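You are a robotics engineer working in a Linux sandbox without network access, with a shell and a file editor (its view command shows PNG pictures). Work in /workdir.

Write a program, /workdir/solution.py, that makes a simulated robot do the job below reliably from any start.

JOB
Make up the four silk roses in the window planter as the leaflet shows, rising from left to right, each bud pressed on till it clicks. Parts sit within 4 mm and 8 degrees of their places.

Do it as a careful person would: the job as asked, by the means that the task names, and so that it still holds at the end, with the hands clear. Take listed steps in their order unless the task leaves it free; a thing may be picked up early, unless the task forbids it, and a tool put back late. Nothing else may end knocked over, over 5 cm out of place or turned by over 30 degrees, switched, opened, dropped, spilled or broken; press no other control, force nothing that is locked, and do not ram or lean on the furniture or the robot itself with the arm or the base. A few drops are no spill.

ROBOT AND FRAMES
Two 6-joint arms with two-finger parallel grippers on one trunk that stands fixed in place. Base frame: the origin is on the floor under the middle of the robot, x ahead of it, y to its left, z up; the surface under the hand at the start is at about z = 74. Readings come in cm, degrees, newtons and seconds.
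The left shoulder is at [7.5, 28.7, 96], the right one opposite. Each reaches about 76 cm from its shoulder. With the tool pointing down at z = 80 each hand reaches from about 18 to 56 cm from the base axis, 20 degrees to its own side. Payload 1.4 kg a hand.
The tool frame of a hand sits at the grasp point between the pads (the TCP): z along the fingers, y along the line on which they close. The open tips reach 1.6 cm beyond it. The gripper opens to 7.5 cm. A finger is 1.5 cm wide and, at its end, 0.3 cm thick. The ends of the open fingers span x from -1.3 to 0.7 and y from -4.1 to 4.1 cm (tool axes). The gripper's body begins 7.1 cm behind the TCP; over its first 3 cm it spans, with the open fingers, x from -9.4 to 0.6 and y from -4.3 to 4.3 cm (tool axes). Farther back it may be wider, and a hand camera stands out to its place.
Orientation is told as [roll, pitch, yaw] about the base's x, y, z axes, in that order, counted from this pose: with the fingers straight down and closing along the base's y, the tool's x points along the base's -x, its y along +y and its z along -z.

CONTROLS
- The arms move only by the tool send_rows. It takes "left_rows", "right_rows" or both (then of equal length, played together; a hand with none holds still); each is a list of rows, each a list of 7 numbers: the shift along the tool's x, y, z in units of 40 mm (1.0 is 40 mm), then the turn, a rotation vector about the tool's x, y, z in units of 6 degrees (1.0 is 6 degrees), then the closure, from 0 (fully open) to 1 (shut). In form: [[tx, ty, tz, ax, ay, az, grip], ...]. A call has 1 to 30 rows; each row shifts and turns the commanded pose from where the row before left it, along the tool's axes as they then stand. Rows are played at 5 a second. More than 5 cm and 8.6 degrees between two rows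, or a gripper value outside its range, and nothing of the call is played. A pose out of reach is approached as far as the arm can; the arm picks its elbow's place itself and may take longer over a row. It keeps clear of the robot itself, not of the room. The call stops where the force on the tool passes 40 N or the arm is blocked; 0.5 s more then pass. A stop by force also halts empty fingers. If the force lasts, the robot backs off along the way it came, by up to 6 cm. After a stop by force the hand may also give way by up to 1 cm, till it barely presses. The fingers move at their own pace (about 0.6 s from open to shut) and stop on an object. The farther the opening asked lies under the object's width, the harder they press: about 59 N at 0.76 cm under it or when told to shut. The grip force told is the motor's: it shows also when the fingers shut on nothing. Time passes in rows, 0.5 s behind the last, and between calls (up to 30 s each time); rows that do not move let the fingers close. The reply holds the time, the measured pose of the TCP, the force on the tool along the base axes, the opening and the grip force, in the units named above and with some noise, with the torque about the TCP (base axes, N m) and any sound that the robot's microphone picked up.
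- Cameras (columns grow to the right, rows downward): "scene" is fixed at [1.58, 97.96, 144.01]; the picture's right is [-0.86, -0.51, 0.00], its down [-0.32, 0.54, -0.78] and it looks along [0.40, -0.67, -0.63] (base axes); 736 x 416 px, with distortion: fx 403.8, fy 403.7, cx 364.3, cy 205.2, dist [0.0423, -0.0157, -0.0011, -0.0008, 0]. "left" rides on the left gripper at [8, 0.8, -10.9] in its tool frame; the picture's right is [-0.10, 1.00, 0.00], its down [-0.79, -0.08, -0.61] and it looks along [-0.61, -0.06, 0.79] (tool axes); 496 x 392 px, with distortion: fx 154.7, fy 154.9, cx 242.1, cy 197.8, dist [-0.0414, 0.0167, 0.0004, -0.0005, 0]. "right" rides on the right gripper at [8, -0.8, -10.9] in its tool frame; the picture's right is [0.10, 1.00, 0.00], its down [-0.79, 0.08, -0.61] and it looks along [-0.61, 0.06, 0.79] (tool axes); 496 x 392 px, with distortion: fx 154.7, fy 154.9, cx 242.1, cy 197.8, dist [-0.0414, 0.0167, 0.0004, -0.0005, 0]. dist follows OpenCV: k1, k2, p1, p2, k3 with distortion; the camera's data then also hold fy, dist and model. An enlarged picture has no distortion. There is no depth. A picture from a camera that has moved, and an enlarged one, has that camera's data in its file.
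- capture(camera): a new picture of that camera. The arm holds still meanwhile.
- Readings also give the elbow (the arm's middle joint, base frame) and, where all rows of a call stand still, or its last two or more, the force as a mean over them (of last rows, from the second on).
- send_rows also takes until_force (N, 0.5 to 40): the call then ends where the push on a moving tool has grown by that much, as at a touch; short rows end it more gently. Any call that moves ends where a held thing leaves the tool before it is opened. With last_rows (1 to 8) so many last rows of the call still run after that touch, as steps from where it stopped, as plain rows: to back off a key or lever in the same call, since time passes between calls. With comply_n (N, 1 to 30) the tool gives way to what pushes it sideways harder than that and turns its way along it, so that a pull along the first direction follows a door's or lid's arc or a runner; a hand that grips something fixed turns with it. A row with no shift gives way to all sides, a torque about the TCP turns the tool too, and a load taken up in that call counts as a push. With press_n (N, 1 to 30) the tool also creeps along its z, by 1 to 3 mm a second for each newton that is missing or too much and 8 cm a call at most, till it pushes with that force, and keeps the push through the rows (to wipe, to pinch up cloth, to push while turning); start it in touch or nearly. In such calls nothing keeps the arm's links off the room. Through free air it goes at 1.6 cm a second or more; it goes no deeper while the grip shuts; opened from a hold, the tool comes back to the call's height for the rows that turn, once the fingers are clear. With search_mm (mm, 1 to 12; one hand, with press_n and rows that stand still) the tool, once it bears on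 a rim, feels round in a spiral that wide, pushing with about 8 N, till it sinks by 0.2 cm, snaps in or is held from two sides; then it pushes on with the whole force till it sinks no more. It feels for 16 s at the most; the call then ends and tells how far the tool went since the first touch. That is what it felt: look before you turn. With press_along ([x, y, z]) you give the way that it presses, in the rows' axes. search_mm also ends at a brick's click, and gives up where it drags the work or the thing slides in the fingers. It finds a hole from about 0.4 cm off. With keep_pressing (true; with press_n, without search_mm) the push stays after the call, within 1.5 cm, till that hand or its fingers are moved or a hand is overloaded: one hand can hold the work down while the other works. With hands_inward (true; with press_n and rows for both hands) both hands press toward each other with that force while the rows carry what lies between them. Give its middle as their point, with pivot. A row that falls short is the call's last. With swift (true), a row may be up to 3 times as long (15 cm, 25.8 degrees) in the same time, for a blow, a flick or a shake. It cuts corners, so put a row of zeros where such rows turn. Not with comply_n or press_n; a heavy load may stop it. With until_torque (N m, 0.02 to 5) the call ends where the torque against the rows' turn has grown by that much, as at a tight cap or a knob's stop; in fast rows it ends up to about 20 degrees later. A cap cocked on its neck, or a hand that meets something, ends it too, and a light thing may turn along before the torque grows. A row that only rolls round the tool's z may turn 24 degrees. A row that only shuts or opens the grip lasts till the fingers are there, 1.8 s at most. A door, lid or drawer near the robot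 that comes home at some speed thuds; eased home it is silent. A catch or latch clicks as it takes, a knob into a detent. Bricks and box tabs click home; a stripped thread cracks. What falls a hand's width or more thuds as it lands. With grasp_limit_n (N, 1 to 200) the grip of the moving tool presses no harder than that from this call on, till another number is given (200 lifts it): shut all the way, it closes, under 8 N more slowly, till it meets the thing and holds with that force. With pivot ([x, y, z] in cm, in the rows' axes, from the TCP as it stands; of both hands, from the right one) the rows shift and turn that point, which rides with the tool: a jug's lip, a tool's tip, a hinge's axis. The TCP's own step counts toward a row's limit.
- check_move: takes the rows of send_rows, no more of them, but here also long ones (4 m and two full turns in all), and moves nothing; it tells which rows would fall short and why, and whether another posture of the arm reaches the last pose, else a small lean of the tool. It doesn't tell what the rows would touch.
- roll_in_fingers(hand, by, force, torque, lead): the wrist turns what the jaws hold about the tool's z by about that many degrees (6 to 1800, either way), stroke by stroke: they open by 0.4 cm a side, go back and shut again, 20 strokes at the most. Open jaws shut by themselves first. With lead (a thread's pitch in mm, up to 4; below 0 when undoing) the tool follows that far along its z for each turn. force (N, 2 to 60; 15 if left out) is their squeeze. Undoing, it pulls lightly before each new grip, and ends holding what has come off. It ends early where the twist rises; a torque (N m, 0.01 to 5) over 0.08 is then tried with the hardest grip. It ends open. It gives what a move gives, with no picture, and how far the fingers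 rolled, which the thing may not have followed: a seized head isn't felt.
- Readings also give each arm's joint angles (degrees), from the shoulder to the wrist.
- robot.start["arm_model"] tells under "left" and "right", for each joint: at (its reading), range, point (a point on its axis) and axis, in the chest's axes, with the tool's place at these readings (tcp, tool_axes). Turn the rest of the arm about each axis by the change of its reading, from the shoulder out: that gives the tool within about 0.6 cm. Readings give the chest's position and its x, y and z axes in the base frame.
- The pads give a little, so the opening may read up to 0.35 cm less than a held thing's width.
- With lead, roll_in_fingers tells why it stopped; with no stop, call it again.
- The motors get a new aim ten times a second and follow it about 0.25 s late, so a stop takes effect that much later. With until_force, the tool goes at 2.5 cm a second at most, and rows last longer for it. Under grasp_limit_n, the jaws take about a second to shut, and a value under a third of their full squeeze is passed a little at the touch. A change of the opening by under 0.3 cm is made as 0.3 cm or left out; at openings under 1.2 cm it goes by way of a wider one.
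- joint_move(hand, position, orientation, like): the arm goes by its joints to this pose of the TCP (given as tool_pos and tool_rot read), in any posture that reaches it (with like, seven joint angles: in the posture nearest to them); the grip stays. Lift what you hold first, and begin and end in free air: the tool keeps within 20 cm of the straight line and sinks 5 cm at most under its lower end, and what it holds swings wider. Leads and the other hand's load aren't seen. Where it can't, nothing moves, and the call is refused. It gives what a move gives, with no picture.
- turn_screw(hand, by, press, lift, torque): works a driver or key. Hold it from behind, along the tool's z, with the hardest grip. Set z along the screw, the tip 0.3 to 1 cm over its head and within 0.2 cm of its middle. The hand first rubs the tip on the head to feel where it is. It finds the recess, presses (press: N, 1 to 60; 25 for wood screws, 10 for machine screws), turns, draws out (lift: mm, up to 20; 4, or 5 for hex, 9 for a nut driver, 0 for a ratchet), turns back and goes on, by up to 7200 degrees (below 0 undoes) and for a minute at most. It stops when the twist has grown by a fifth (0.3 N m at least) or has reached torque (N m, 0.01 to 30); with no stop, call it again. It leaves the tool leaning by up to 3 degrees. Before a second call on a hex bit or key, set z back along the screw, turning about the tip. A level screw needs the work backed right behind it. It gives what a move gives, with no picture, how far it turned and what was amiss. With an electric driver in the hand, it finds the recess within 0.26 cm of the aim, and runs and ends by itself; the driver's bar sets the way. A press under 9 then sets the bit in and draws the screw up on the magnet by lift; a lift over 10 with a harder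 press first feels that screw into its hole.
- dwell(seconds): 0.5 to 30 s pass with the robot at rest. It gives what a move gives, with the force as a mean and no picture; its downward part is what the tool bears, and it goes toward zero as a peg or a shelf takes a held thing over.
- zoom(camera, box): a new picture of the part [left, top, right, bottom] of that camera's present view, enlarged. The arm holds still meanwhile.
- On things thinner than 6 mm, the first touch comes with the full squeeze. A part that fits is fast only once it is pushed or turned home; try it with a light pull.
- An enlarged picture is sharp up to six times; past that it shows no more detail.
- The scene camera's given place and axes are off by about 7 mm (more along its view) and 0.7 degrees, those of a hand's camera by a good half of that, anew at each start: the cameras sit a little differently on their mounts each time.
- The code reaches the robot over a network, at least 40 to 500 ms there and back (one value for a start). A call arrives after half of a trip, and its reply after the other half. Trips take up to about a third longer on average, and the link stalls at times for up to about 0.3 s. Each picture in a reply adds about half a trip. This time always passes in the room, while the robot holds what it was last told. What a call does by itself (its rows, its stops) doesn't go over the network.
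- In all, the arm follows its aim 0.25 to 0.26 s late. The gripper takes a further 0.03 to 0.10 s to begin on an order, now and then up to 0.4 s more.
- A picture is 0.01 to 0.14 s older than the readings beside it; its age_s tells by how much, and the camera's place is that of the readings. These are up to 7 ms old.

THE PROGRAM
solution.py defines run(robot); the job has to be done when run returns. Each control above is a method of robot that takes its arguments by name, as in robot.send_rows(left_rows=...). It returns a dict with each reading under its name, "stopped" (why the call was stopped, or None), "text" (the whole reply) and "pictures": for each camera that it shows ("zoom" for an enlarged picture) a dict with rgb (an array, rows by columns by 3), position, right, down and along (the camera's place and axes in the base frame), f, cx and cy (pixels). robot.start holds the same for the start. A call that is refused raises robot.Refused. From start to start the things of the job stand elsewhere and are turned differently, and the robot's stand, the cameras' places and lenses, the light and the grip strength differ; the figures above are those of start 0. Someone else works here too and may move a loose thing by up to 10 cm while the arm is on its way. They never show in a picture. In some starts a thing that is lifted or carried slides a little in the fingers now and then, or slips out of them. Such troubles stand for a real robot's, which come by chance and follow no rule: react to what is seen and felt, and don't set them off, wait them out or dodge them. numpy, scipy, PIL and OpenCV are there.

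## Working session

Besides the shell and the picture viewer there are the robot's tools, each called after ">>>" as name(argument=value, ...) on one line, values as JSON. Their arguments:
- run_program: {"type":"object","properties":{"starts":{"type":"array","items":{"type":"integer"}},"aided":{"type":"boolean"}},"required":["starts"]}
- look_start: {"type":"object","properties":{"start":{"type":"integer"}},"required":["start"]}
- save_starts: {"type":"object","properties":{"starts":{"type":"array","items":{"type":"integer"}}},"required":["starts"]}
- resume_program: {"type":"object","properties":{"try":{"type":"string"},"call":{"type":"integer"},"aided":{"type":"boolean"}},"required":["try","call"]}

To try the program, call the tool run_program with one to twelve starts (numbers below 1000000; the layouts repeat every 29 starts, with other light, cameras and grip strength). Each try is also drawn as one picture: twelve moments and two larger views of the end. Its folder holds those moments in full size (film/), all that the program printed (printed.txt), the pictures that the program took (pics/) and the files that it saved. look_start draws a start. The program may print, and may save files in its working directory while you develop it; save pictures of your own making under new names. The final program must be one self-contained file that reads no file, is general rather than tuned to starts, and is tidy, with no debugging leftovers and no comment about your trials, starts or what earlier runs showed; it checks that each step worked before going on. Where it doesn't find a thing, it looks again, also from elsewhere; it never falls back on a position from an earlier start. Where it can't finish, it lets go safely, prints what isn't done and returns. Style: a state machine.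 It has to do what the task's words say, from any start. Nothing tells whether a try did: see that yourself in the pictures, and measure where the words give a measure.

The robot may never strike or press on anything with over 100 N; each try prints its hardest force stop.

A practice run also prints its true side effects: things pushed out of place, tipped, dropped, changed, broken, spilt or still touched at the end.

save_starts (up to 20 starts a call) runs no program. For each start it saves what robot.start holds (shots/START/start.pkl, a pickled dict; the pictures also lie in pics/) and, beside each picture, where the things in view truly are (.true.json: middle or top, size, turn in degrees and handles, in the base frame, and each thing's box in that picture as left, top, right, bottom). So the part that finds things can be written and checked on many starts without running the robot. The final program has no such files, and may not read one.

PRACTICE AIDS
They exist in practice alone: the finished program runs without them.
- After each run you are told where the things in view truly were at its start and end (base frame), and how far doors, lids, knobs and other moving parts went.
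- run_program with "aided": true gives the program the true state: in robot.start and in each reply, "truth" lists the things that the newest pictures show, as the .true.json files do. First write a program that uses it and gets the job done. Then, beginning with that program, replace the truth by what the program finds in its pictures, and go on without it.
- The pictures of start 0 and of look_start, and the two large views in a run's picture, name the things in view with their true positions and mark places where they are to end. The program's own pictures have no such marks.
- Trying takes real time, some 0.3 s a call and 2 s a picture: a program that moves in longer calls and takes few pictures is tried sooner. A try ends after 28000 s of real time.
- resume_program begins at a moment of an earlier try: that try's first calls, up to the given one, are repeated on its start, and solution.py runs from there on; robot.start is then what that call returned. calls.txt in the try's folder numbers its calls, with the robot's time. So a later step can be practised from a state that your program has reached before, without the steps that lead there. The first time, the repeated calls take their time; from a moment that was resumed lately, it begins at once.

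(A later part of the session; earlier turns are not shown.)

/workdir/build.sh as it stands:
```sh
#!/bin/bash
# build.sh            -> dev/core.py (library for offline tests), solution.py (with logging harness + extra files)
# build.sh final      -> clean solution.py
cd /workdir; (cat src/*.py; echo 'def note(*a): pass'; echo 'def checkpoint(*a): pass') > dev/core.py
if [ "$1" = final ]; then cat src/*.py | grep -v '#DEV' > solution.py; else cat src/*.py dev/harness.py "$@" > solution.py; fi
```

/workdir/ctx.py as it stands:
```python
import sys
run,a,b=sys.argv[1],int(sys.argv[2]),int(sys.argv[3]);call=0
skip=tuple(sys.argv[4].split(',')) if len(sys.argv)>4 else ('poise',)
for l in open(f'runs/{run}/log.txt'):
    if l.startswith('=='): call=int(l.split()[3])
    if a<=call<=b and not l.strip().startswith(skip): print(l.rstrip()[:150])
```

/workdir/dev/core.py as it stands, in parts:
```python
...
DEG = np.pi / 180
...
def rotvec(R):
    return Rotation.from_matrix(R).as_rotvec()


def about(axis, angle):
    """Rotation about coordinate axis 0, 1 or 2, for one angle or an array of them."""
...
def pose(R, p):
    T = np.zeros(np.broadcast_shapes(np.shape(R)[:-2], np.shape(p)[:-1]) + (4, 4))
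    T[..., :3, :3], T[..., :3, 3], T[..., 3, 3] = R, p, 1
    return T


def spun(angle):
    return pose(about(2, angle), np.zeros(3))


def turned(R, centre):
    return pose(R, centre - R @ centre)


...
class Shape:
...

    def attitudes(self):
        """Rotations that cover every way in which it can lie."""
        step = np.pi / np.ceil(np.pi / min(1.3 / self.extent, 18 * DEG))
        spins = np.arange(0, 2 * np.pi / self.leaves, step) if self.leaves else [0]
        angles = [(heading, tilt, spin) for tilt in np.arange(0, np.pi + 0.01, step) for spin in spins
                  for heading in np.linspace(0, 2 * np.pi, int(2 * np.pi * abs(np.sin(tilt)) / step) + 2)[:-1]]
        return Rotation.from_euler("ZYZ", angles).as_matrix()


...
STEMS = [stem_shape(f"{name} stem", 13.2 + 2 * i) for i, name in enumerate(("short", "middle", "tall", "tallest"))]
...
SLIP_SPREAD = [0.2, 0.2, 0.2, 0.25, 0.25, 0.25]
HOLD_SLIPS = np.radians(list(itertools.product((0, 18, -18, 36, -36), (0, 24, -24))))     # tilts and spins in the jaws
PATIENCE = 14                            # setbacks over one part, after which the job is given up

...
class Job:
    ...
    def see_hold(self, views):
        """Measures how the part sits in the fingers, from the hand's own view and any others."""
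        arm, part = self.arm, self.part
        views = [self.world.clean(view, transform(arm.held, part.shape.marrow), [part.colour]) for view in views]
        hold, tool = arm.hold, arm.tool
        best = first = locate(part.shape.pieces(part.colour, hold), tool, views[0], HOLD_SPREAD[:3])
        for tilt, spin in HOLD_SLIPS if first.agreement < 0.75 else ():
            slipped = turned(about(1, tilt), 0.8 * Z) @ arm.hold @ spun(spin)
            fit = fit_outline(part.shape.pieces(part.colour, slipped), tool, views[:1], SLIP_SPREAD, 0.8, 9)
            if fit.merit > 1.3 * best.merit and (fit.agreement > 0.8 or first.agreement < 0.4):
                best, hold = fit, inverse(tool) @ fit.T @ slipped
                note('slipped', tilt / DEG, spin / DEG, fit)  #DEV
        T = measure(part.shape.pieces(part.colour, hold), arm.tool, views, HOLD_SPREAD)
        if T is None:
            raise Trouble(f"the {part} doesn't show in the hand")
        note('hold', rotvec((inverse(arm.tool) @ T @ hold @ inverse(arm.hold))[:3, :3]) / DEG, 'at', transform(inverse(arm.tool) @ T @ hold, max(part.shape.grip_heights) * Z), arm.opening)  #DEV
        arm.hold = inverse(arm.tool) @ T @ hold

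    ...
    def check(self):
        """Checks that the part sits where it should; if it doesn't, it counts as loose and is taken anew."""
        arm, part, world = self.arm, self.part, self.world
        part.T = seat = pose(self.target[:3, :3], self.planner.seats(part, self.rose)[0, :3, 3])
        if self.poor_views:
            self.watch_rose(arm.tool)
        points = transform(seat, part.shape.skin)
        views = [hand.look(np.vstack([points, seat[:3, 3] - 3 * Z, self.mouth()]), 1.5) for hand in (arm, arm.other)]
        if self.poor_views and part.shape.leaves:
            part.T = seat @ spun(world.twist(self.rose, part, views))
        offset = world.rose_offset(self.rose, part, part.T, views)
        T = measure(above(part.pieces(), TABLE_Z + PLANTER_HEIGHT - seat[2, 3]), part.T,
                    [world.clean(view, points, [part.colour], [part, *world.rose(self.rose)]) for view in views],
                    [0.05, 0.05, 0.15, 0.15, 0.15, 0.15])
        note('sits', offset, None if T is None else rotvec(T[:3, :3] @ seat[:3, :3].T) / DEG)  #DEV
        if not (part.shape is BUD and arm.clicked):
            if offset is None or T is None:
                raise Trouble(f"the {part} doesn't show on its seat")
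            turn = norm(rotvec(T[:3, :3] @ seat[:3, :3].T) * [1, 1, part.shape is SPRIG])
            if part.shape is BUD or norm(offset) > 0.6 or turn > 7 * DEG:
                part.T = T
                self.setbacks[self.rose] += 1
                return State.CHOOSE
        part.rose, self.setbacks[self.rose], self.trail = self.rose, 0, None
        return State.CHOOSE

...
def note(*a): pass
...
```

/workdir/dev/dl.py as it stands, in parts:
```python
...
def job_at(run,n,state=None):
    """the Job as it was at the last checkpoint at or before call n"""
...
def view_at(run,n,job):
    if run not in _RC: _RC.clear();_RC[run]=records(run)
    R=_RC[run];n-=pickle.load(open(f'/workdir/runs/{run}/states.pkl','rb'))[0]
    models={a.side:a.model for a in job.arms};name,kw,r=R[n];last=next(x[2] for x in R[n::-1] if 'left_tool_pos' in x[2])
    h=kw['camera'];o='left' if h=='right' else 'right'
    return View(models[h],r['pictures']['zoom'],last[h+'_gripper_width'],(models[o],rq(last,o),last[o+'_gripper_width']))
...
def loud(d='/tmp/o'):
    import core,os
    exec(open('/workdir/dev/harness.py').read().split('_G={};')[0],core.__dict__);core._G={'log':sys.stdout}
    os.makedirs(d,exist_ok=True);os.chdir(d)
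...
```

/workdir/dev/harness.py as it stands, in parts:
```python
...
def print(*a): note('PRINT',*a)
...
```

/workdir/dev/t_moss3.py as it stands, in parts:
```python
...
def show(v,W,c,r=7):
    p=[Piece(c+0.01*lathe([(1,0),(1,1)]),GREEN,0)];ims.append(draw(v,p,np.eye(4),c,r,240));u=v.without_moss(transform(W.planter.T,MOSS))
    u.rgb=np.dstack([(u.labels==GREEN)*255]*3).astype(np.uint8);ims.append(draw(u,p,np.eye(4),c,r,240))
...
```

View /workdir/pics/m.png

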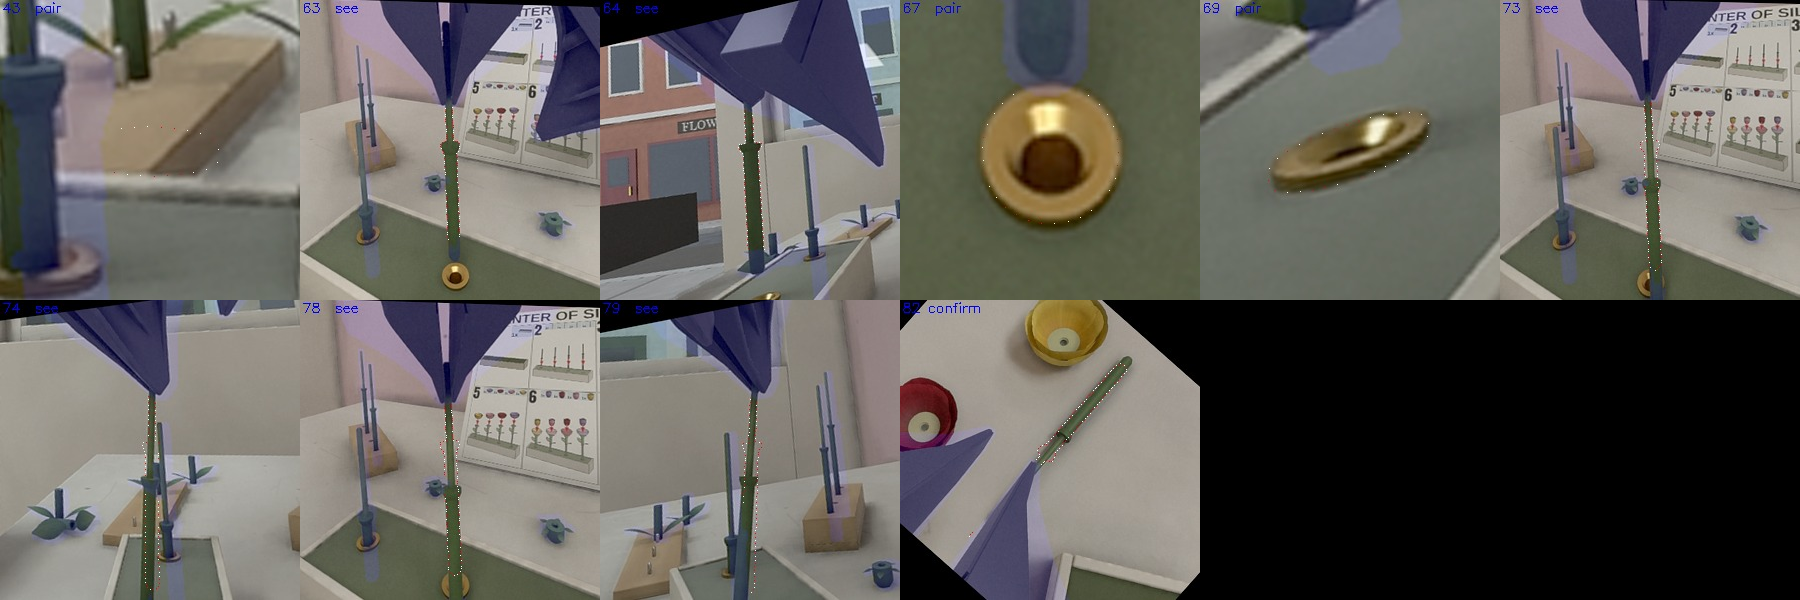

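```bash
cd /workdir; for r in 32 65 67 70; do echo "#### $r"; grep -B9 "PRINT check: the .* stem doesn't" runs/022_start$r/log.txt | grep -v "^==\|^thread\|^--" | cut -c1-200; done
```

```text
#### 32
 pair <0.78 14.9/18.7 d0.14 #53> <0.87 3.5/3.5 d0.14 #54> [-0.1  -0.08 -0.01] [-0.   -0.13  0.09] sight [  7.24 -11.89 -18.1 ]
 pair <0.89 20.1/22.0 d0.14 #55> <0.15 0.7/3.9 d0.15 #56> [-0.41  0.32 -0.01] [-1.28  1.17 -0.04] sight [13.7  15.74 -6.27]
 see <0.76 15.6/19.9 d0.14 #57> [-0.08 -0.06  0.01]
 see <0.89 20.7/22.7 d0.15 #58> [-0.38  0.31 -0.16]
 measure <0.85 15.1/18.9 20.6/22.5 d0.06 #59>
sits None [ 0.17 -0.51  0.04]
PRINT check: the middle stem doesn't show on its seat
#### 65
 pair <0.87 16.0/17.8 d0.14 #53> <0.89 4.2/4.2 d0.14 #54> [-0.04  0.08 -0.06] [ 0.01  0.05 -0.01] sight [ 10.75  -7.36 -17.84]
 pair <0.92 25.4/27.0 d0.15 #55> <0.22 0.8/3.3 d0.15 #56> [-0.35  0.3  -0.27] [-1.07  1.   -0.15] sight [17.28 17.96 -7.56]
 see <0.84 16.4/19.0 d0.14 #57> [-0.02  0.07 -0.03]
 see <0.91 25.2/27.0 d0.15 #58> [-0.3   0.26 -0.28]
 measure <0.91 15.6/17.4 25.2/27.1 d0.05 #59>
sits None [ 0.05 -0.06 -0.17]
PRINT check: the middle stem doesn't show on its seat
 pair <0.85 18.8/21.6 d0.15 #81> <0.87 3.5/3.5 d0.14 #82> [ 0.01  0.21 -0.09] [0.1  0.21 0.01] sight [ 12.09  -4.82 -20.06]
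 pair <0.89 25.5/28.0 d0.14 #83> <0.00 0.0/0.8 d0.15 #84> [-0.28  0.36  0.  ] [0. 0. 0.] sight [19.79 14.47 -7.  ]
 see <0.82 19.7/23.5 d0.14 #85> [ 0.01  0.21 -0.05]
 see <0.90 26.0/28.5 d0.14 #86> [-0.2   0.21  0.02]
 measure <0.88 19.5/22.2 25.2/28.0 d0.06 #87>
sits None [ 0.08 -0.21  0.82]
PRINT check: the tall stem doesn't show on its seat
#### 67
 pair <0.93 12.7/13.1 d0.14 #32> <0.87 3.7/3.7 d0.14 #33> [-0.19  0.16  0.  ] [-0.16  0.2   0.07] sight [  8.72  10.17 -16.38]
 pair <0.89 17.9/19.5 d0.14 #34> <0.50 1.8/3.0 d0.15 #35> [0.2  0.07 0.02] [1.11 0.84 1.4 ] sight [-8.81 23.22 -7.38]
 offset [0.76 0.85 0.55] res 0.49
 see <0.94 12.7/13.0 d0.14 #36> [-0.18  0.16  0.04]
 see <0.91 17.8/19.1 d0.14 #37> [ 0.3   0.1  -0.03]
 measure <0.92 12.5/13.0 17.7/19.3 d0.04 #38>
sits None [-0.49  0.06  0.05]
PRINT check: the short stem doesn't show on its seat
viewpoint right 7.88 [  4.13 -27.38   7.66]
 pair <0.92 11.9/12.4 d0.14 #39> <0.87 3.7/3.8 d0.14 #40> [-0.19  0.13 -0.04] [-0.15  0.18  0.06] sight [  8.76  10.07 -16.78]
 pair <0.93 15.1/15.8 d0.14 #41> <0.39 0.9/1.9 d0.15 #42> [-0.09 -0.01  0.08] [-0.09  0.06  0.16] sight [-4.11 27.21 -9.17]
 see <0.93 12.0/12.4 d0.14 #43> [-0.17  0.14 -0.  ]
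 see <0.90 14.8/15.9 d0.14 #44> [ 0.06 -0.    0.04]
 measure <0.92 11.8/12.5 14.7/15.8 d0.05 #45>
sits None [-0.39  0.01  0.01]
PRINT check: the short stem doesn't show on its seat
viewpoint right 10.39 [  0.08 -31.03  10.11]
 pair <0.93 12.5/12.9 d0.14 #46> <0.88 3.9/3.9 d0.14 #47> [-0.17  0.11 -0.04] [-0.14  0.15  0.05] sight [  8.69  10.08 -16.78]
 pair <0.88 18.2/20.2 d0.15 #48> <0.37 0.9/2.0 d0.15 #49> [-0.01  0.03  0.14] [-0.03  0.1   0.25] sight [ -0.12  30.91 -11.03]
 see <0.93 12.4/12.7 d0.14 #50> [-0.16  0.12  0.  ]
 see <0.93 18.9/19.9 d0.15 #51> [0.15 0.01 0.17]
 measure <0.92 12.4/12.8 18.5/20.2 d0.04 #52>
sits None [-0.44  0.03 -0.35]
PRINT check: the short stem doesn't show on its seat
#### 70
 pair <0.95 13.8/14.0 d0.14 #58> <0.88 3.9/3.9 d0.14 #59> [-0.04  0.13  0.09] [-0.04  0.11  0.06] sight [ 11.52   7.83 -18.1 ]
 pair <0.87 19.8/22.2 d0.14 #60> <0.54 1.2/1.7 d0.15 #61> [-0.26 -0.05 -0.04] [0.57 0.61 1.7 ] sight [-4.   21.79 -6.32]
 offset [0.74 0.45 0.94] res 0.55
 see <0.93 13.9/14.5 d0.14 #62> [-0.03  0.13  0.07]
 see <0.88 19.6/21.8 d0.15 #63> [-0.26 -0.04 -0.15]
 measure <0.92 13.6/13.9 19.8/22.0 d0.04 #64>
sits None [-0.3  -0.05 -0.01]
PRINT check: the middle stem doesn't show on its seat
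```

```bash
cd /workdir; python - <<'E'
import cv2,numpy as np
F=[(32,56),(65,56),(65,84),(67,35),(67,42),(67,49),(70,61),(31,50)]
I=[cv2.resize(cv2.imread(f'runs/022_start{s}/f{n}.jpg'),(300,300)) for s,n in F]
cv2.imwrite('pics/m.png',np.vstack([np.hstack(I[:4]),np.hstack(I[4:])]))
E
cat src/20_view.py
```

```text
# ---------------------------------------------------------------------------------------------
# Pictures
# ---------------------------------------------------------------------------------------------

FULL_OPEN = 7.5
# Sections through a finger: tool z, its x from and to, its thickness. First all that it fills,
# then its tip as the hand's camera sees it.
FINGER_SECTIONS = [(1.6, -0.55, 0.58, 0.33), (-0.8, -2.7, 0.58, 1.1), (-2.9, -5.0, 0.58, 2.5),
                   (-4.6, -9.3, 0.58, 4.0), (-7.0, -9.3, 0.58, 4.0)]
TIP_SECTIONS = [(1.6, -0.47, 0.55, 0.27), (-0.85, -2.48, 0.55, 0.76), (-2.9, -5.0, 0.55, 1.54)]
PLAIN, GREEN, YELLOW, PINK, RED, VIOLET, WOOD, PALE, DARK, HIDDEN = range(10)
# Hue from and to (degrees), saturation from and to, once the table has been made grey.
COLOUR_RANGES = {WOOD: (18, 40, 0.24, 0.62), PALE: (50, 76, 0.14, 0.42), YELLOW: (39, 58, 0.42, 1.01),
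                 GREEN: (72, 160, 0.2, 1.01), PINK: (-50, -11, 0.22, 1.01), RED: (-11, 10, 0.5, 1.01),
                 VIOLET: (-130, -60, 0.17, 1.01)}


def finger_pieces(opening, sections):
    pieces = []
    for sign in (-1, 1):
        cuts = [[(x, sign * (opening / 2 + y), z) for x in (x0, x1) for y in (0, thick)]
                for z, x0, x1, thick in sections]
        pieces += [np.array(a + b) for a, b in zip(cuts, cuts[1:])]
    return pieces


def gripper_pieces(opening):
    """The fingers and the gripper's body as convex pieces in the tool frame."""
    return [corners([-9.4, -5.0, -9.0], [0.6, 5.0, -6.3]), corners([-7.4, -3.0, -15.0], [-1.4, 3.0, -9.0]),
            *finger_pieces(opening, FINGER_SECTIONS)]


def camera_pose(picture):
    u, _, v = np.linalg.svd(np.array([picture["right"], picture["down"], picture["along"]]).T)
    return pose(u @ v, picture["position"])


class View:
    """An enlarged picture from a hand's camera; other_hand is the other arm's model, joints and opening."""

    def __init__(self, model, picture, opening, other_hand):
        self.model, self.opening, self.other_hand = model, opening, other_hand
        self.rgb = np.ascontiguousarray(picture["rgb"], np.uint8)
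        self.f, self.centre = picture["f"], np.array([picture["cx"], picture["cy"]])
        self.K = np.array([[self.f, 0, self.centre[0]], [0, self.f, self.centre[1]], [0, 0, 1]])
        self.size = np.array(self.rgb.shape[1::-1])
        self.q = joints_for(model.side, camera_pose(picture) @ inverse(CAMERA_MOUNT[model.side]))
        self.refresh()

    def shades(self):
        """Each pixel's hue, saturation and value."""
        balanced = cv2.GaussianBlur(self.rgb.astype(np.float32), (0, 0), 0.8) / self.model.white.astype(np.float32)
        hue, saturation, value = cv2.split(cv2.cvtColor(balanced, cv2.COLOR_RGB2HSV))
        return np.where(hue < 180, hue, hue - 360), saturation, value

    def refresh(self):
        """Works out the camera's pose and each pixel's colour class from the arm's present model."""
        self.T = self.model.camera(self.q)
        self.eye, self.tool = self.T[:3, 3], self.model.tool(self.q)
        hue, saturation, value = self.shades()
        self.labels = np.zeros(hue.shape, np.uint8)
        for colour, (h0, h1, s0, s1) in COLOUR_RANGES.items():
            self.labels[(hue >= h0) & (hue < h1) & (saturation >= s0) & (saturation < s1)] = colour
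        self.labels[(hue >= 26) & (hue < 40) & (saturation >= 0.62)] = YELLOW
        self.labels[saturation * value < 6] = PLAIN
        model, q, opening = self.other_hand
        hands = ((self.tool, self.opening), (model.tool(q), opening))
        self.hide([transform(T, piece) for T, width in hands for piece in gripper_pieces(width)])

    def hide(self, pieces, spare=()):
        margin = 2 * int(self.f / 250) + 3
        covered = cv2.dilate(self.silhouette(pieces), np.ones((margin, margin))) > 0
        if spare:
            covered &= cv2.dilate(np.isin(self.labels, spare).astype(np.uint8), np.ones((15, 15))) == 0
        self.labels = np.where(covered, HIDDEN, self.labels)

    def without(self, pieces, spare=()):
        """A copy in which nothing counts that lies before or behind the convex pieces, but the spared colours."""
        view = copy.copy(self)
        view.hide(pieces, spare)
        return view

    def with_brass(self):
        """A copy in which all shades of brass count as yellow."""
        view = copy.copy(self)
        view.labels = np.where(self.labels == WOOD, YELLOW, self.labels)
        return view

    def without_moss(self, piece):
        """A copy in which the planter's dull green top, this piece, counts as plain, and shadows on it not at all."""
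        view, green = copy.copy(self), (self.labels == GREEN) & (self.silhouette([piece]) > 0)
        _, saturation, value = self.shades() if green.any() else np.zeros(3)
        if (dull := green & (saturation < 0.4)).any():
            view.labels = np.where(green & (saturation < min(np.median(saturation[dull]), 0.34) + 0.08), PLAIN, view.labels)
            view.labels[green & (value < 0.65 * np.median(value[dull]))] = HIDDEN
        return view

    def thickened(self, colour, pixels):
        """A copy in which the colour reaches so many pixels farther."""
        view = copy.copy(self)
        near = cv2.distanceTransform((self.labels != colour).astype(np.uint8), cv2.DIST_L2, 3) < pixels + 0.4
        view.labels = np.where(near, colour, self.labels)
        return view

    def project(self, points):
        """Pixels of points; those behind the camera come out far off the picture."""
        local = (points - self.eye) @ self.T[:3, :3]
        return local[..., :2] / np.maximum(local[..., 2:], 0.05) * self.f + self.centre

    def depth(self, points):
        return (points - self.eye) @ self.T[:3, 2]

    def rays(self, pixels):
        flat = (np.asarray(pixels, float) - self.centre) / self.f
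        return unit(np.concatenate([flat, np.ones(flat.shape[:-1] + (1,))], -1) @ self.T[:3, :3].T)

    def on_level(self, pixels, z):
        rays = self.rays(pixels)
        return self.eye + rays * (z - self.eye[2]) / np.minimum(rays[..., 2:], -1e-3)

    def contains(self, pixels, margin=0):
        inside = (pixels >= margin) & (pixels <= self.size - 1 - margin)
        return inside[..., 0] & inside[..., 1]

    def lookup(self, image, pixels, outside):
        inside = self.contains(pixels)
        spots = (pixels * inside[..., None] + 0.5).astype(int)
        return np.where(inside, image[spots[..., 1], spots[..., 0]], outside)

    def label_at(self, points):
        return self.lookup(self.labels, self.project(points), HIDDEN)

    def silhouette(self, pieces):
        mask = np.zeros(self.size[::-1], np.uint8)
        for piece in pieces:
            if (ahead := self.depth(piece) > 1).any():
                front, back = piece[ahead], piece[~ahead, None]
                cuts = front + (back - front) * ((self.depth(front) - 1) / (self.depth(front) - self.depth(back)))[..., None]
                pixels = np.rint(self.project(np.vstack([front, *cuts])) * 8).astype(np.int32)
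                cv2.fillConvexPoly(mask, cv2.convexHull(pixels), 1, shift=3)
        return mask
```

View /workdir/pics/m.png

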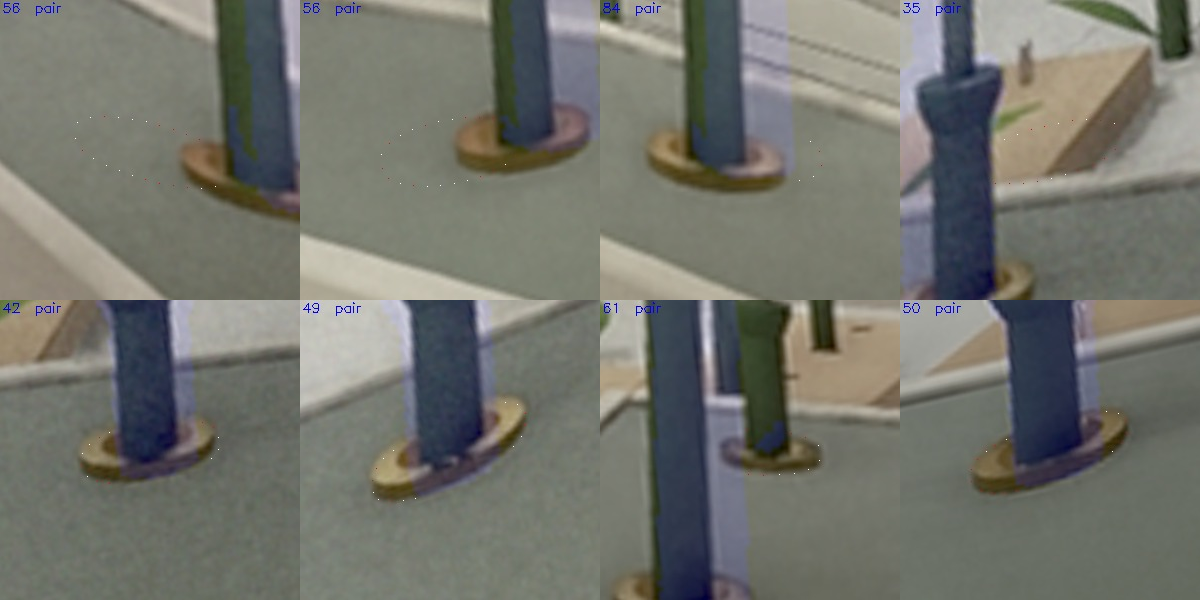

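```bash
cd /workdir; for a in "46 392 433" "71 308 322" "72 350 364" "65 432 462"; do set -- $a; echo "#### $1"; python ctx.py 022_start$1 $2 $3 planter,viewpoint| cut -c1-170; done
```

```text
#### 46
== CARRY call 393 t 772 cpu 105 done 10
carry True [38.5  18.3  89.26] [ 0. -0.  1.] [ -7.73  13.23 107.84  55.48  13.74 -96.5 ]
poise [-0.13 -0.01  0.06]
== AIM call 398 t 800 cpu 112 done 10
slipped 0.00 -24.00 <0.82 3.8/4.1 d0.17 #238>
 see <0.79 3.5/3.9 d0.13 #239> [ 0.01  0.05 -0.05]
 see <0.79 2.4/2.5 d0.15 #240> [-0.33  0.    0.62]
 measure <0.82 3.3/3.9 2.4/2.6 d0.04 #241>
hold [ 2.57 -1.65  3.23] at [-0.59 -0.28  0.95] 3.20
 pair <0.75 3.3/3.9 d0.13 #242> <0.50 5.4/10.1 d0.15 #243> [-0.    0.   -0.02] [-0.01  0.06  0.04] sight [  0.77   5.74 -20.54]
 pair <0.78 2.4/2.6 d0.14 #244> <0.95 13.4/13.5 d0.14 #245> [-0.33  0.01  0.62] [-0.16  0.04  0.29] sight [-12.61  19.42 -13.83]
 offset [ 0.02  0.25 -0.5 ] res 0.02
aim off [ 0.05  0.13 -0.26] 3.58
poise [-0.1  -0.07  0.07]
poise [ 0.07 -0.07 -0.  ]
poise [-0.06 -0.    0.08]
== THREAD call 403 t 811 cpu 113 done 10
thread -0.70 [0.09 0.04 0.08] [1.2 0.  2.1]
thread -1.30 [ 0.03 -0.01  0.02] [-0.2  0.6  1.4]
thread -2.20 [0.06 0.01 0.06] [-0.3  0.1  1.3]
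thread -3.70 [ 0.25 -0.09  0.3 ] [1.5 0.3 5.3]
== RELEASE call 407 t 818 cpu 113 done 10
== CHECK call 410 t 822 cpu 113 done 10
 pair <0.73 5.5/7.1 d0.14 #246> <0.83 13.2/15.4 d0.13 #247> [-0.05  0.02 -0.02] [-0.02  0.11  0.02] sight [ -0.15   5.22 -20.98]
 pair <0.90 9.4/9.9 d0.14 #248> <0.82 6.3/7.1 d0.14 #249> [-0.18  0.06  0.24] [-0.12  0.05  0.3 ] sight [-12.6   19.39 -13.74]
 offset [0.03 0.05 0.03] res 0.02
 see <0.55 7.6/13.2 d0.14 #250> [-0.08  0.05 -0.  ]
 see <0.81 10.2/12.1 d0.14 #251> [-0.14  0.06  0.22]
 measure <0.69 7.8/13.2 10.0/11.9 d0.04 #252>
sits [0.03 0.05 0.03] [0.01 0.11 2.38]
== CHOOSE call 412 t 822 cpu 113 done 11
choose calyx [21.78 30.2  74.93] tilt 0.00 left 27.11
== PICK call 412 t 822 cpu 120 done 11
confirm <0.88 12.3/13.4 d0.16 #254> [ 0.17  0.06 -0.  ]
poise [ 0.09  0.03 -0.07]
confirm <0.87 12.2/13.5 d0.16 #255> [0.07 0.12 0.  ]
confirm <0.86 11.7/13.1 d0.15 #256> [ 0.2   0.03 -0.02]
at grasp [-0.01 -0.02  0.51]
poise [ 0.11  0.01 -0.06]
confirm <0.82 4.9/5.5 d0.16 #257> [ 0.05  0.07 -0.06]
at grasp [ 0.16 -0.01  0.55]
poise [ 0.09  0.03 -0.1 ]
confirm <0.83 5.0/5.6 d0.16 #258> [ 0.03  0.02 -0.04]
at grasp [ 0.19 -0.01  0.59]
PRINT pick: the hand doesn't get down to the calyx
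== RECOVER call 426 t 863 cpu 121 done 11
== CHOOSE call 431 t 868 cpu 121 done 11
choose calyx [22.29 30.5  74.81] tilt 3.29 left 25.93
== PICK call 431 t 868 cpu 128 done 11
confirm <0.83 5.4/6.0 d0.17 #262> [-0.24 -0.47 -0.02]
poise [ 0.11  0.05 -0.1 ]
confirm <0.89 12.1/13.1 d0.15 #263> [0.05 0.01 0.01]
confirm <0.85 11.4/13.0 d0.15 #264> [0.2  0.03 0.01]
at grasp [0.   0.08 0.45]
poise [ 0.2   0.07 -0.08]
poise [-0.05  0.04 -0.08]
confirm <0.83 4.8/5.3 d0.16 #265> [ 0.06 -0.1  -0.01]
at grasp [0.05 0.18 0.49]
poise [-0.03 -0.01 -0.09]
confirm <0.83 5.0/5.6 d0.16 #266> [-0.01  0.05 -0.03]
at grasp [ 0.1  -0.04  0.47]
gripped 0.00 [ 0.39  0.91 -0.49]
PRINT pick: the fingers have missed the calyx
#### 71
== THREAD call 310 t 595 cpu 79 done 7
thread -0.70 [ 0.06 -0.06  0.13] [ 2.  -1.6  1.8]
thread -1.30 [0.12 0.06 0.26] [ 0.9 -1.9  1.4]
thread -2.20 [0.06 0.04 0.13] [-1.2  1.5  1.2]
thread -4.20 [ 0.15 -0.04  0.17] [ 0.2 -0.7  1.4]
thread -6.20 [ 0.15 -0.06 -0.  ] [ 0.2 -0.3  2.2]
thread -7.70 [0.21 0.07 0.18] [-3.8  1.7  1.5]
== RELEASE call 316 t 607 cpu 79 done 7
== CHECK call 319 t 612 cpu 79 done 7
 pair <0.94 10.2/10.3 d0.12 #180> <0.91 6.6/6.8 d0.13 #181> [0.02 0.2  0.09] [-0.06  0.18  0.14] sight [ 12.15   6.21 -12.65]
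 pair <0.93 7.4/7.4 d0.14 #182> <0.80 5.9/6.9 d0.15 #183> [-0.24  0.18  0.27] [-0.32  0.04 -0.03] sight [  9.13  36.96 -19.14]
 offset [-0.04  0.   -0.22] res 0.07
 see <0.89 15.7/17.1 d0.13 #184> [-0.01  0.2   0.11]
 see <0.88 10.2/11.1 d0.15 #185> [-0.21  0.1   0.1 ]
 measure <0.90 15.7/17.1 10.3/11.1 d0.04 #186>
sits [-0.04  0.   -0.22] [-0.02  0.16 -0.62]
== CHOOSE call 321 t 612 cpu 80 done 8
choose calyx [28.32 12.24 75.96] tilt 0.00 left 1.10
== PICK call 321 t 612 cpu 83 done 8
confirm <0.90 10.8/11.5 d0.17 #188> [ 0.03 -0.17  0.05]
poise [ 0.22 -0.03  0.08]
poise [0.13 0.06 0.03]
confirm <0.89 10.5/11.3 d0.17 #189> [ 0.09 -0.05  0.02]
confirm <0.88 10.4/11.2 d0.17 #190> [ 0.11 -0.18  0.01]
at grasp [-0.02  0.22  0.03]
gripped 1.60 [ 0.05  0.13 -0.11]
PRINT pick: the fingers have missed the calyx
#### 72
== THREAD call 352 t 738 cpu 89 done 7
thread -0.70 [0.03 0.05 0.07] [ 1.  -0.6  0.4]
thread -1.30 [0.13 0.04 0.14] [ 0.9 -0.8  1.3]
thread -2.20 [ 0.09 -0.05  0.18] [ 0.2 -0.5  1.3]
thread -4.20 [ 0.06 -0.03  0.17] [ 1.6 -0.3  1.3]
thread -6.20 [ 0.1  -0.03  0.02] [-0.5 -1.   1.2]
thread -7.70 [0.1  0.   0.22] [ 0.8 -0.2  3.5]
== RELEASE call 358 t 750 cpu 89 done 7
== CHECK call 361 t 756 cpu 89 done 7
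 pair <0.94 17.2/17.9 d0.13 #189> <0.80 2.6/2.8 d0.15 #190> [0.15 0.13 0.01] [ 0.16  0.08 -0.01] sight [  3.17  -9.59 -19.92]
 pair <0.90 8.5/8.9 d0.14 #191> <0.78 6.2/7.5 d0.14 #192> [-0.22  0.27 -0.01] [-0.34  0.23 -0.05] sight [ 17.45  15.86 -13.44]
 offset [-0.02  0.03 -0.06] res 0.04
 see <0.86 19.6/22.3 d0.13 #193> [ 0.15  0.13 -0.  ]
 see <0.88 11.0/12.0 d0.14 #194> [-0.28  0.23 -0.08]
 measure <0.89 19.7/22.2 10.9/11.9 d0.03 #195>
sits [-0.02  0.03 -0.06] [-0.08  0.4  -0.04]
== CHOOSE call 363 t 756 cpu 89 done 8
choose calyx [23.94 25.07 76.14] tilt 0.00 left 0.98
== PICK call 363 t 756 cpu 92 done 8
confirm <0.91 11.2/11.8 d0.17 #197> [-0.04 -0.14 -0.01]
poise [0.04 0.03 0.04]
confirm <0.91 10.6/11.1 d0.16 #198> [ 0.09 -0.08  0.01]
confirm <0.88 10.4/11.2 d0.17 #199> [ 0.03 -0.2   0.06]
at grasp [0.09 0.23 0.02]
poise [ 0.18 -0.02  0.04]
confirm <0.88 10.1/11.0 d0.17 #200> [ 0.02 -0.   -0.03]
at grasp [ 0.22 -0.05  0.03]
gripped 2.06 [-0.09  0.3  -0.04]
PRINT pick: the fingers have missed the calyx
#### 65
== THREAD call 435 t 871 cpu 89 done 10
thread -0.70 [ 0.09 -0.01  0.09] [ 3.1 -0.6  0.9]
thread -1.30 [0.03 0.08 0.07] [-1.5  0.3  1. ]
thread -2.20 [0.15 0.03 0.15] [-0.5 -0.2  1.1]
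thread -3.70 [0.24 0.1  0.25] [-1.1  0.1  2.3]
== RELEASE call 439 t 878 cpu 89 done 10
== CHECK call 442 t 882 cpu 89 done 10
 pair <0.90 9.0/9.5 d0.14 #276> <0.92 20.3/21.5 d0.12 #277> [ 0.07  0.18 -0.01] [ 0.05  0.2  -0.  ] sight [  9.97  -3.99 -16.94]
 pair <0.86 8.2/9.1 d0.14 #278> <0.95 13.0/13.2 d0.14 #279> [-0.21  0.21 -0.05] [-0.23  0.24 -0.02] sight [ 20.97  15.07 -14.24]
 offset [-0.03  0.02  0.03] res 0.00
 see <0.81 10.0/11.8 d0.13 #280> [ 0.06  0.18 -0.01]
 see <0.80 9.5/11.4 d0.14 #281> [-0.17  0.1  -0.1 ]
 measure <0.82 10.0/11.9 9.5/11.3 d0.03 #282>
sits [-0.03  0.02  0.03] [-0.03 -0.55  0.33]
== CHOOSE call 444 t 882 cpu 89 done 11
choose calyx [28.41 33.55 75.33] tilt 58.48 left 7.20
== PICK call 444 t 882 cpu 138 done 11
confirm <0.95 11.6/11.7 d0.15 #284> [ 0.19  0.1  -0.02]
poise [-0.06 -0.08 -0.13]
confirm <0.95 11.8/12.0 d0.15 #285> [ 0.02 -0.09 -0.01]
confirm <0.89 11.5/12.5 d0.15 #286> [ 0.07 -0.04 -0.03]
at grasp [-0.01  0.01  0.05]
gripped 2.08 [ 0.08 -0.04 -0.  ]
 see <0.36 3.4/9.2 d0.14 #287> [-0.89  0.27 -0.56]
PRINT pick: the calyx doesn't show in the hand
== RECOVER call 455 t 934 cpu 139 done 11
== CARRY call 459 t 937 cpu 139 done 11
carry False [39.74 -4.97 75.7 ] [-0.81  0.59  0.02] [-48.02  42.08  99.47   9.54  -3.93 -13.04]
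== SET_DOWN call 460 t 971 cpu 190 done 11
poise [ 0.04  0.16 -0.07]
down -0.30 0.55 [-0.9  0.8  2.9]
confirm <0.27 3.1/11.1 d0.20 #290> [-0.53  0.02 -0.1 ]
PRINT set_down: the calyx has not stayed as it was set down
```

```bash
cd /workdir; for a in "40 385 399" "58 400 415" "65 349 363" "70 450 456"; do set -- $a; echo "#### $1"; python ctx.py 022_start$1 $2 $3 planter,confirm,==| cut -c1-170; done
```

```text
#### 40
carry True [39.34  3.65 89.42] [ 0. -0.  1.] [-44.88  32.53  81.16  68.01  -7.64 108.62]
viewpoint right 6.06 [ 12.98 -26.66   8.49]
poise [0.14 0.04 0.03]
 see <0.93 8.3/8.4 d0.13 #237> [-0.04  0.1  -0.02]
 see <0.10 0.2/1.6 d0.15 #238> [ 0.08  0.02 -0.04]
PRINT aim: the calyx doesn't show in the hand
#### 58
carry True [47.27 29.09 87.22] [0. 0. 1.] [  3.69  12.91 115.38  18.9   17.94  30.43]
viewpoint right 4.93 [ -9.24 -21.95   5.93]
poise [-0.14 -0.08 -0.09]
 see <0.82 8.1/9.3 d0.12 #228> [ 0.   -0.    0.07]
 see <0.32 0.8/1.8 d0.15 #229> [-0.52  0.27  0.12]
PRINT aim: the calyx doesn't show in the hand
#### 65
carry True [46.48 35.17 85.33] [0. 0. 1.] [ 22.2   13.86 131.17  -9.59  43.72  31.08]
viewpoint right 5.62 [ -5.07 -29.17  11.62]
poise [ 0.27 -0.1   0.02]
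 see <0.91 6.2/6.4 d0.12 #222> [ 0.01 -0.09  0.01]
 see <0.05 0.1/0.6 d0.15 #223> [-0.11  0.08  0.15]
PRINT aim: the calyx doesn't show in the hand
#### 70
carry True [43.25 19.   91.22] [0. 0. 1.] [-22.46  24.19  85.57  70.67  -0.4  104.77]
viewpoint right 6.50 [ -0.   -31.2    9.25]
poise [ 0.07 -0.06 -0.13]
 see <0.93 8.4/8.6 d0.13 #270> [ 0.04 -0.15  0.05]
 see <0.82 3.1/3.3 d0.15 #271> [-0.35  0.07  0.14]
 measure <0.93 8.4/8.6 3.0/3.3 d0.02 #272>
hold [-0.06 -0.67  0.09] at [-0.28  0.23  1.06] 3.14
 pair <0.93 8.4/8.6 d0.13 #273> <0.44 4.4/9.5 d0.15 #274> [-0.   -0.01 -0.01] [-0.15  0.05 -0.01] sight [ -5.18  -6.28 -20.4 ]
 pair <0.81 3.1/3.3 d0.14 #275> <0.00 0.0/0.0 d0.15 #276> [-0.36  0.07  0.14] [0. 0. 0.] sight [  0.2   31.23 -15.5 ]
PRINT aim: the place for the calyx doesn't show
```

```bash
cd /workdir; for a in "71 322 372" "72 364 440"; do set -- $a; echo "#### $1"; python ctx.py 022_start$1 $2 $3 planter,viewpoint,poise,==| cut -c1-150 | head -40; done; python - <<'E'
import cv2,numpy as np
F=[(71,189),(71,190),(72,199),(72,200),(46,256),(46,257),(46,266),(65,286),(65,287),(65,290)]
I=[cv2.resize(cv2.imread(f'runs/022_start{s}/f{n}.jpg'),(300,300)) for s,n in F]
cv2.imwrite('pics/m.png',np.vstack([np.hstack(I[:5]),np.hstack(I[5:])]))
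E
```

```text
#### 71
best calyx <0.55 5.6/6.4 6.6/13.5 1.1/6.4 5.2/7.1 d0.02 #193> [28.84 11.27 76.04] 0.06
found calyx [28.41 11.28 76.38] 91.85 <0.79 0.0/0.0 0.0/0.0 1.2/1.2 4.0/4.9 d0.09 #194>
choose calyx [38.92 11.48 74.85] tilt 0.00 left 2.30
confirm <0.93 11.5/11.9 d0.16 #196> [0.07 0.01 0.  ]
confirm <0.94 11.2/11.5 d0.16 #197> [0.13 0.1  0.  ]
confirm <0.94 11.0/11.2 d0.15 #198> [0.08 0.01 0.  ]
at grasp [-0.13 -0.05 -0.02]
gripped 3.18 [ 0.17 -0.09  0.04]
 see <0.95 9.5/9.6 d0.12 #199> [-0.01  0.07  0.02]
 measure <0.95 9.5/9.6 d0.12 #200>
hold [-0.63 -0.11  0.12] at [-0.38  0.15  0.7 ] 3.18
carry True [50.52 35.03 85.25] [0. 0. 1.] [ 5.86 36.41 81.35 46.37 -0.11  3.01]
 see <0.94 9.4/9.5 d0.12 #202> [-0.01 -0.01  0.03]
 see <0.67 1.2/1.3 d0.15 #203> [-0.16  0.12  0.1 ]
 measure <0.95 9.5/9.6 1.3/1.3 d0.04 #204>
hold [-0.22 -0.05 -0.1 ] at [-0.37  0.14  0.65] 3.18
 pair <0.94 9.4/9.5 d0.12 #205> <0.95 12.3/12.5 d0.13 #206> [-0.01 -0.    0.01] [-0.03  0.2  -0.03] sight [ 11.12   0.65 -17.  ]
 pair <0.72 1.3/1.3 d0.15 #207> <0.95 12.1/12.3 d0.15 #208> [-0.16  0.12  0.1 ] [-0.31  0.2   0.09] sight [ 13.13  22.49 -12.69]
 offset [-0.07  0.2  -0.05] res 0.02
aim off [-0.08  0.18 -0.01] 0.22
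thread -0.70 [ 0.03 -0.13 -0.08] [-2.3  0.7  1.1]
thread -1.30 [ 0.08 -0.04 -0.07] [0.  0.7 1.7]
thread -2.20 [ 0.01 -0.02 -0.07] [-2.7 -0.4  1.4]
thread -3.70 [0.2  0.01 0.24] [ 0.7 -0.8  2.8]
 pair <0.89 5.5/5.7 d0.14 #209> <0.87 14.0/15.5 d0.12 #210> [-0.02  0.23 -0.  ] [-0.    0.18  0.02] sight [ 11.1    0.4  -17.22]
 pair <0.83 7.3/8.3 d0.14 #211> <0.93 15.4/16.2 d0.14 #212> [-0.25  0.18  0.06] [-0.23  0.14  0.05] sight [ 13.11  22.46 -12.61]
 offset [ 0.01 -0.05  0.01] res 0.00
 see <0.68 8.2/11.6 d0.14 #213> [-0.01  0.23 -0.01]
 see <0.77 8.5/10.5 d0.14 #214> [-0.17  0.09  0.02]
 measure <0.73 8.2/11.6 8.4/10.4 d0.03 #215>
sits [ 0.01 -0.05  0.01] [-0.28  0.07  0.11]
#### 72
best calyx <0.74 9.5/11.9 8.7/12.4 9.8/12.5 6.8/10.1 d0.02 #203> [24.46 26.06 76.12] 0.19
found calyx [24.46 26.06 76.12] 0.00 <0.74 9.5/11.9 8.7/12.4 9.8/12.5 6.8/10.1 d0.02 #203>
choose calyx [24.46 26.06 76.12] tilt 0.00 left 2.16
confirm <0.87 11.0/12.2 d0.17 #205> [-0.01  0.07  0.02]
confirm <0.85 10.7/12.1 d0.17 #206> [0.05 0.02 0.03]
confirm <0.84 10.0/11.5 d0.17 #207> [0.13 0.08 0.03]
at grasp [-0.02 -0.1  -0.01]
gripped 3.07 [0.08 0.04 0.08]
 see <0.91 9.0/9.4 d0.12 #208> [ 0.12 -0.13  0.1 ]
 measure <0.92 9.0/9.3 d0.12 #209>
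hold [-7.23  1.81  3.97] at [-0.26 -0.22  0.57] 3.07
carry True [47.86 41.09 85.13] [0. 0. 1.] [ 18.72  30.28  90.8   42.22  -1.46 -48.58]
 see <0.95 9.4/9.4 d0.12 #211> [ 0.02 -0.06  0.03]
 see <0.85 2.9/2.9 d0.15 #212> [-0.12 -0.   -0.02]
 measure <0.96 9.3/9.3 2.9/2.9 d0.03 #213>
hold [-3.15  0.4  -0.74] at [-0.22 -0.28  0.54] 3.07
 pair <0.95 9.4/9.4 d0.12 #214> <0.81 10.1/12.0 d0.13 #215> [-0.01 -0.02  0.02] [-0.08  0.02  0.01] sight [  6.09   8.35 -17.55]
 pair <0.85 2.9/2.9 d0.14 #216> <0.94 16.7/17.2 d0.15 #217> [-0.12  0.   -0.02] [-0.11 -0.02 -0.04] sight [ -3.88  40.07 -16.37]
 offset [-0.01  0.11 -0.11] res 0.01
aim off [-0.01  0.21 -0.23] 2.73
thread -0.70 [-0.   -0.01 -0.13] [-0.2  0.6  0.9]
thread -1.30 [-0.04 -0.01 -0.23] [-2.1 -0.2  0.6]
thread -2.20 [-0.07  0.05 -0.05] [ 0.1 -0.3  1. ]
thread -3.70 [0.06 0.08 0.26] [-0.4 -0.6  1.9]
 pair <0.81 5.5/6.3 d0.14 #218> <0.79 10.3/12.6 d0.13 #219> [-0.09  0.07 -0.01] [-0.02  0.06 -0.02] sight [  6.58   8.05 -17.33]
 pair <0.79 6.7/8.0 d0.15 #220> <0.90 24.4/26.7 d0.15 #221> [-0.15  0.   -0.04] [-0.14 -0.01 -0.  ] sight [ -3.88  39.98 -16.44]
 offset [ 0.02 -0.07  0.08] res 0.01
 see <0.56 7.0/12.1 d0.14 #222> [-0.07  0.09 -0.  ]
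 see <0.75 8.3/10.5 d0.15 #223> [-0.09 -0.01 -0.06]
 measure <0.65 7.0/12.2 8.2/10.6 d0.04 #224>
sits [ 0.02 -0.07  0.08] [-0.13  0.32  2.  ]
choose calyx [23.73 55.86 74.68] tilt 0.00 left 3.46
confirm <0.95 11.3/11.4 d0.16 #226> [ 0.19 -0.07  0.09]
confirm <0.00 0.0/11.2 d0.30 #227> [0. 0. 0.]
PRINT pick: the calyx is no longer where it was
best calyx <0.78 10.2/13.3 8.4/10.6 7.4/10.0 10.0/12.1 d0.02 #230> [25.95 60.33 74.83] 0.03
found calyx [25.95 60.33 74.83] 0.00 <0.78 10.2/13.3 8.4/10.6 7.4/10.0 10.0/12.1 d0.02 #230>
```

View /workdir/pics/m.png

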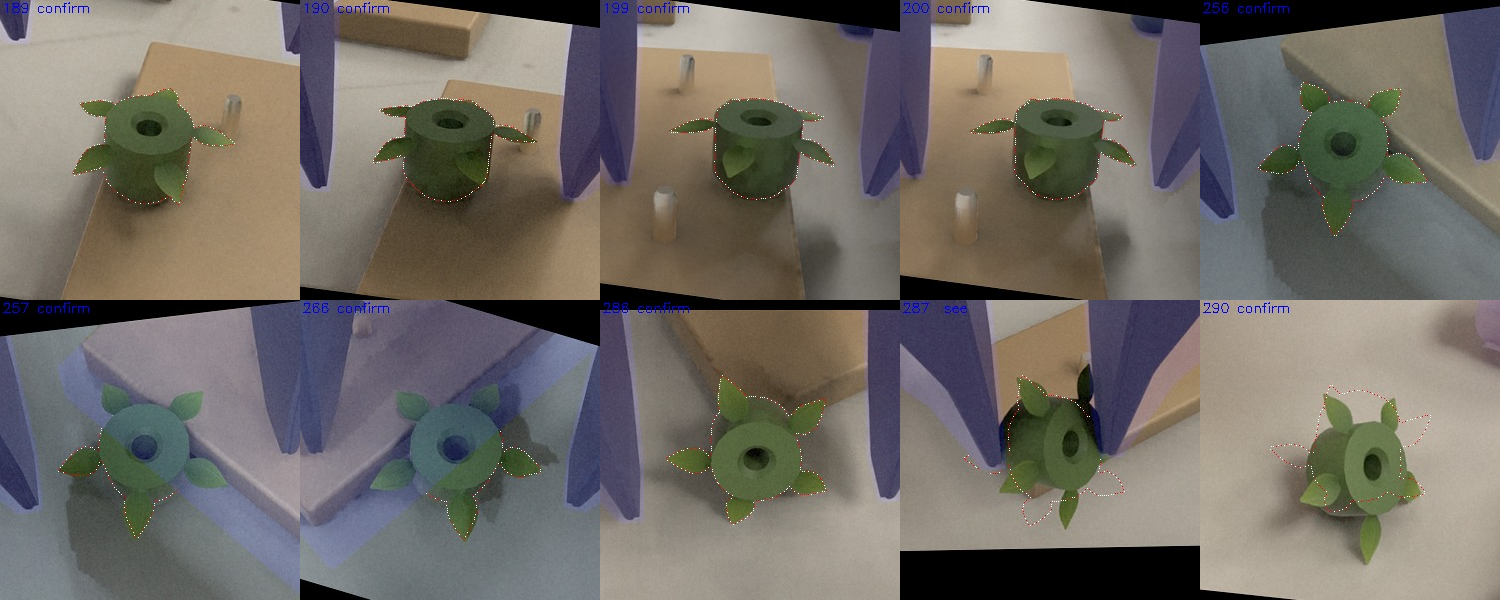

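```bash
cd /workdir; cp -r src dev/src_022; python - <<'E'
import sys;sys.path.insert(0,'dev');from ed import *
sub(80,"""HOLD_SLIPS = np.radians(list(itertools.product((0, 18, -18, 36, -36), (0, 24, -24))))     # tilts and spins in the jaws
""","""SLIP_TILTS = [turned(about(1, tilt * DEG), 0.8 * Z) for tilt in (0, 18, -18, 36, -36)]
""")
sub(80,"""        for tilt, spin in HOLD_SLIPS if first.agreement < 0.75 else ():
            slipped = turned(about(1, tilt), 0.8 * Z) @ arm.hold @ spun(spin)
""","""        for tilt, slip in itertools.product(SLIP_TILTS, part.shape.slips()) if first.agreement < 0.75 else ():
            slipped = tilt @ arm.hold @ slip
""")
sub(80,"note('slipped', tilt / DEG, spin / DEG, fit)","note('slipped', rotvec(tilt[:3, :3])[1] / DEG, rotvec(slip[:3, :3])[2] / DEG, slip[2, 3], fit)")
sub(25,"""    def attitudes(self):""","""    def slips(self):
        \"\"\"Moves about or along its own axis that it may have made in the fingers, and that would show.\"\"\"
        if self.leaves:
            return spun(np.radians([0, 24, -24]))
        return pose(np.eye(3), np.outer([0, -1, -2, 1], self.height / 12 * Z))

    def attitudes(self):""")
sub(80,"""        note('sits', offset""","""        if offset is None and T is not None and part.shape in STEMS:
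            offset = (seat - T)[:3, 3]   # the stem hides its socket, but can stand here only in it
        note('sits', offset""")
E
./build.sh; cd dev; cat t_chk.py; python t_chk.py 022_start31:129 022_start67:110 022_start65:174 022_start70:151 2>&1 | grep -v "^ " ; cat > t_sl.py <<'E'
from dl import *
loud()
for run,n in [('022_start31',182),('022_start31',195)]:
    j=job_at(run,n,'AIM');V=[view_at(run,n+k,j) for k in (1,2)]
    try: j.see_hold(V)
    except Trouble as t: print(t)
E
python t_sl.py
```

```text
from dl import *
import os
os.system('rm -f /tmp/o/*');loud()
for a in sys.argv[1:]:
    run,n=a.split(':');n=int(n)
    L=open(f'/workdir/runs/{run}/log.txt').read().split('\n');S=[(l.split()[1],int(l.split()[3])) for l in L if l.startswith('==')]
    n2=S[S.index(('CHECK',n))+1][1];j=job_at(run,n,'CHECK');V=last_views(run,n2,j)
    j.watch_rose=lambda t:0;j.arm.look=lambda *a:V[0];j.arm.other.look=lambda *a:V[1]
    try: print(a,j.check(),j.part.rose)
    except Trouble as t: print(a,t)
sheet(sorted(glob.glob('/tmp/o/f*.jpg'),key=lambda f:int(f[8:-4]))[:8],4)
sits [ 0.15 -0.09  0.02] [-0.09  0.02  0.04]
022_start31:129 State.CHOOSE 0
sits [ 0.19 -0.1  -0.01] [-0.49  0.06  0.05]
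022_start67:110 State.CHOOSE 0
sits [-0.05 -0.23  0.1 ] [ 0.08 -0.21  0.82]
022_start65:174 State.CHOOSE 2
sits [ 0.02 -0.08 -0.11] [-0.3  -0.05 -0.01]
022_start70:151 State.CHOOSE 1
slipped 0.00 0.00 -2.53 <0.97 21.6/21.8 d0.23 #1>
 see <0.97 21.7/21.8 d0.15 #2> [-0.03 -0.02 -0.01]
 see <0.96 21.7/22.3 d0.15 #3> [-0.95  0.04  0.45]
 measure <0.98 21.7/21.8 21.6/22.1 d0.06 #4>
hold [0.38 7.17 0.79] at [1.06 0.07 2.61] 0.36
slipped 0.00 0.00 -2.53 <0.87 23.5/26.6 d0.24 #5>
slipped 18.00 0.00 -2.53 <0.95 24.1/25.0 d0.23 #6>
 see <0.96 23.5/24.0 d0.15 #7> [0.02 0.02 0.01]
 see <0.87 15.2/17.0 d0.15 #8> [-0.17  0.05  0.08]
 measure <0.93 23.6/24.2 15.2/17.0 d0.05 #9>
hold [-1.84 12.36 -1.01] at [1.33 0.14 1.59] 0.36
```

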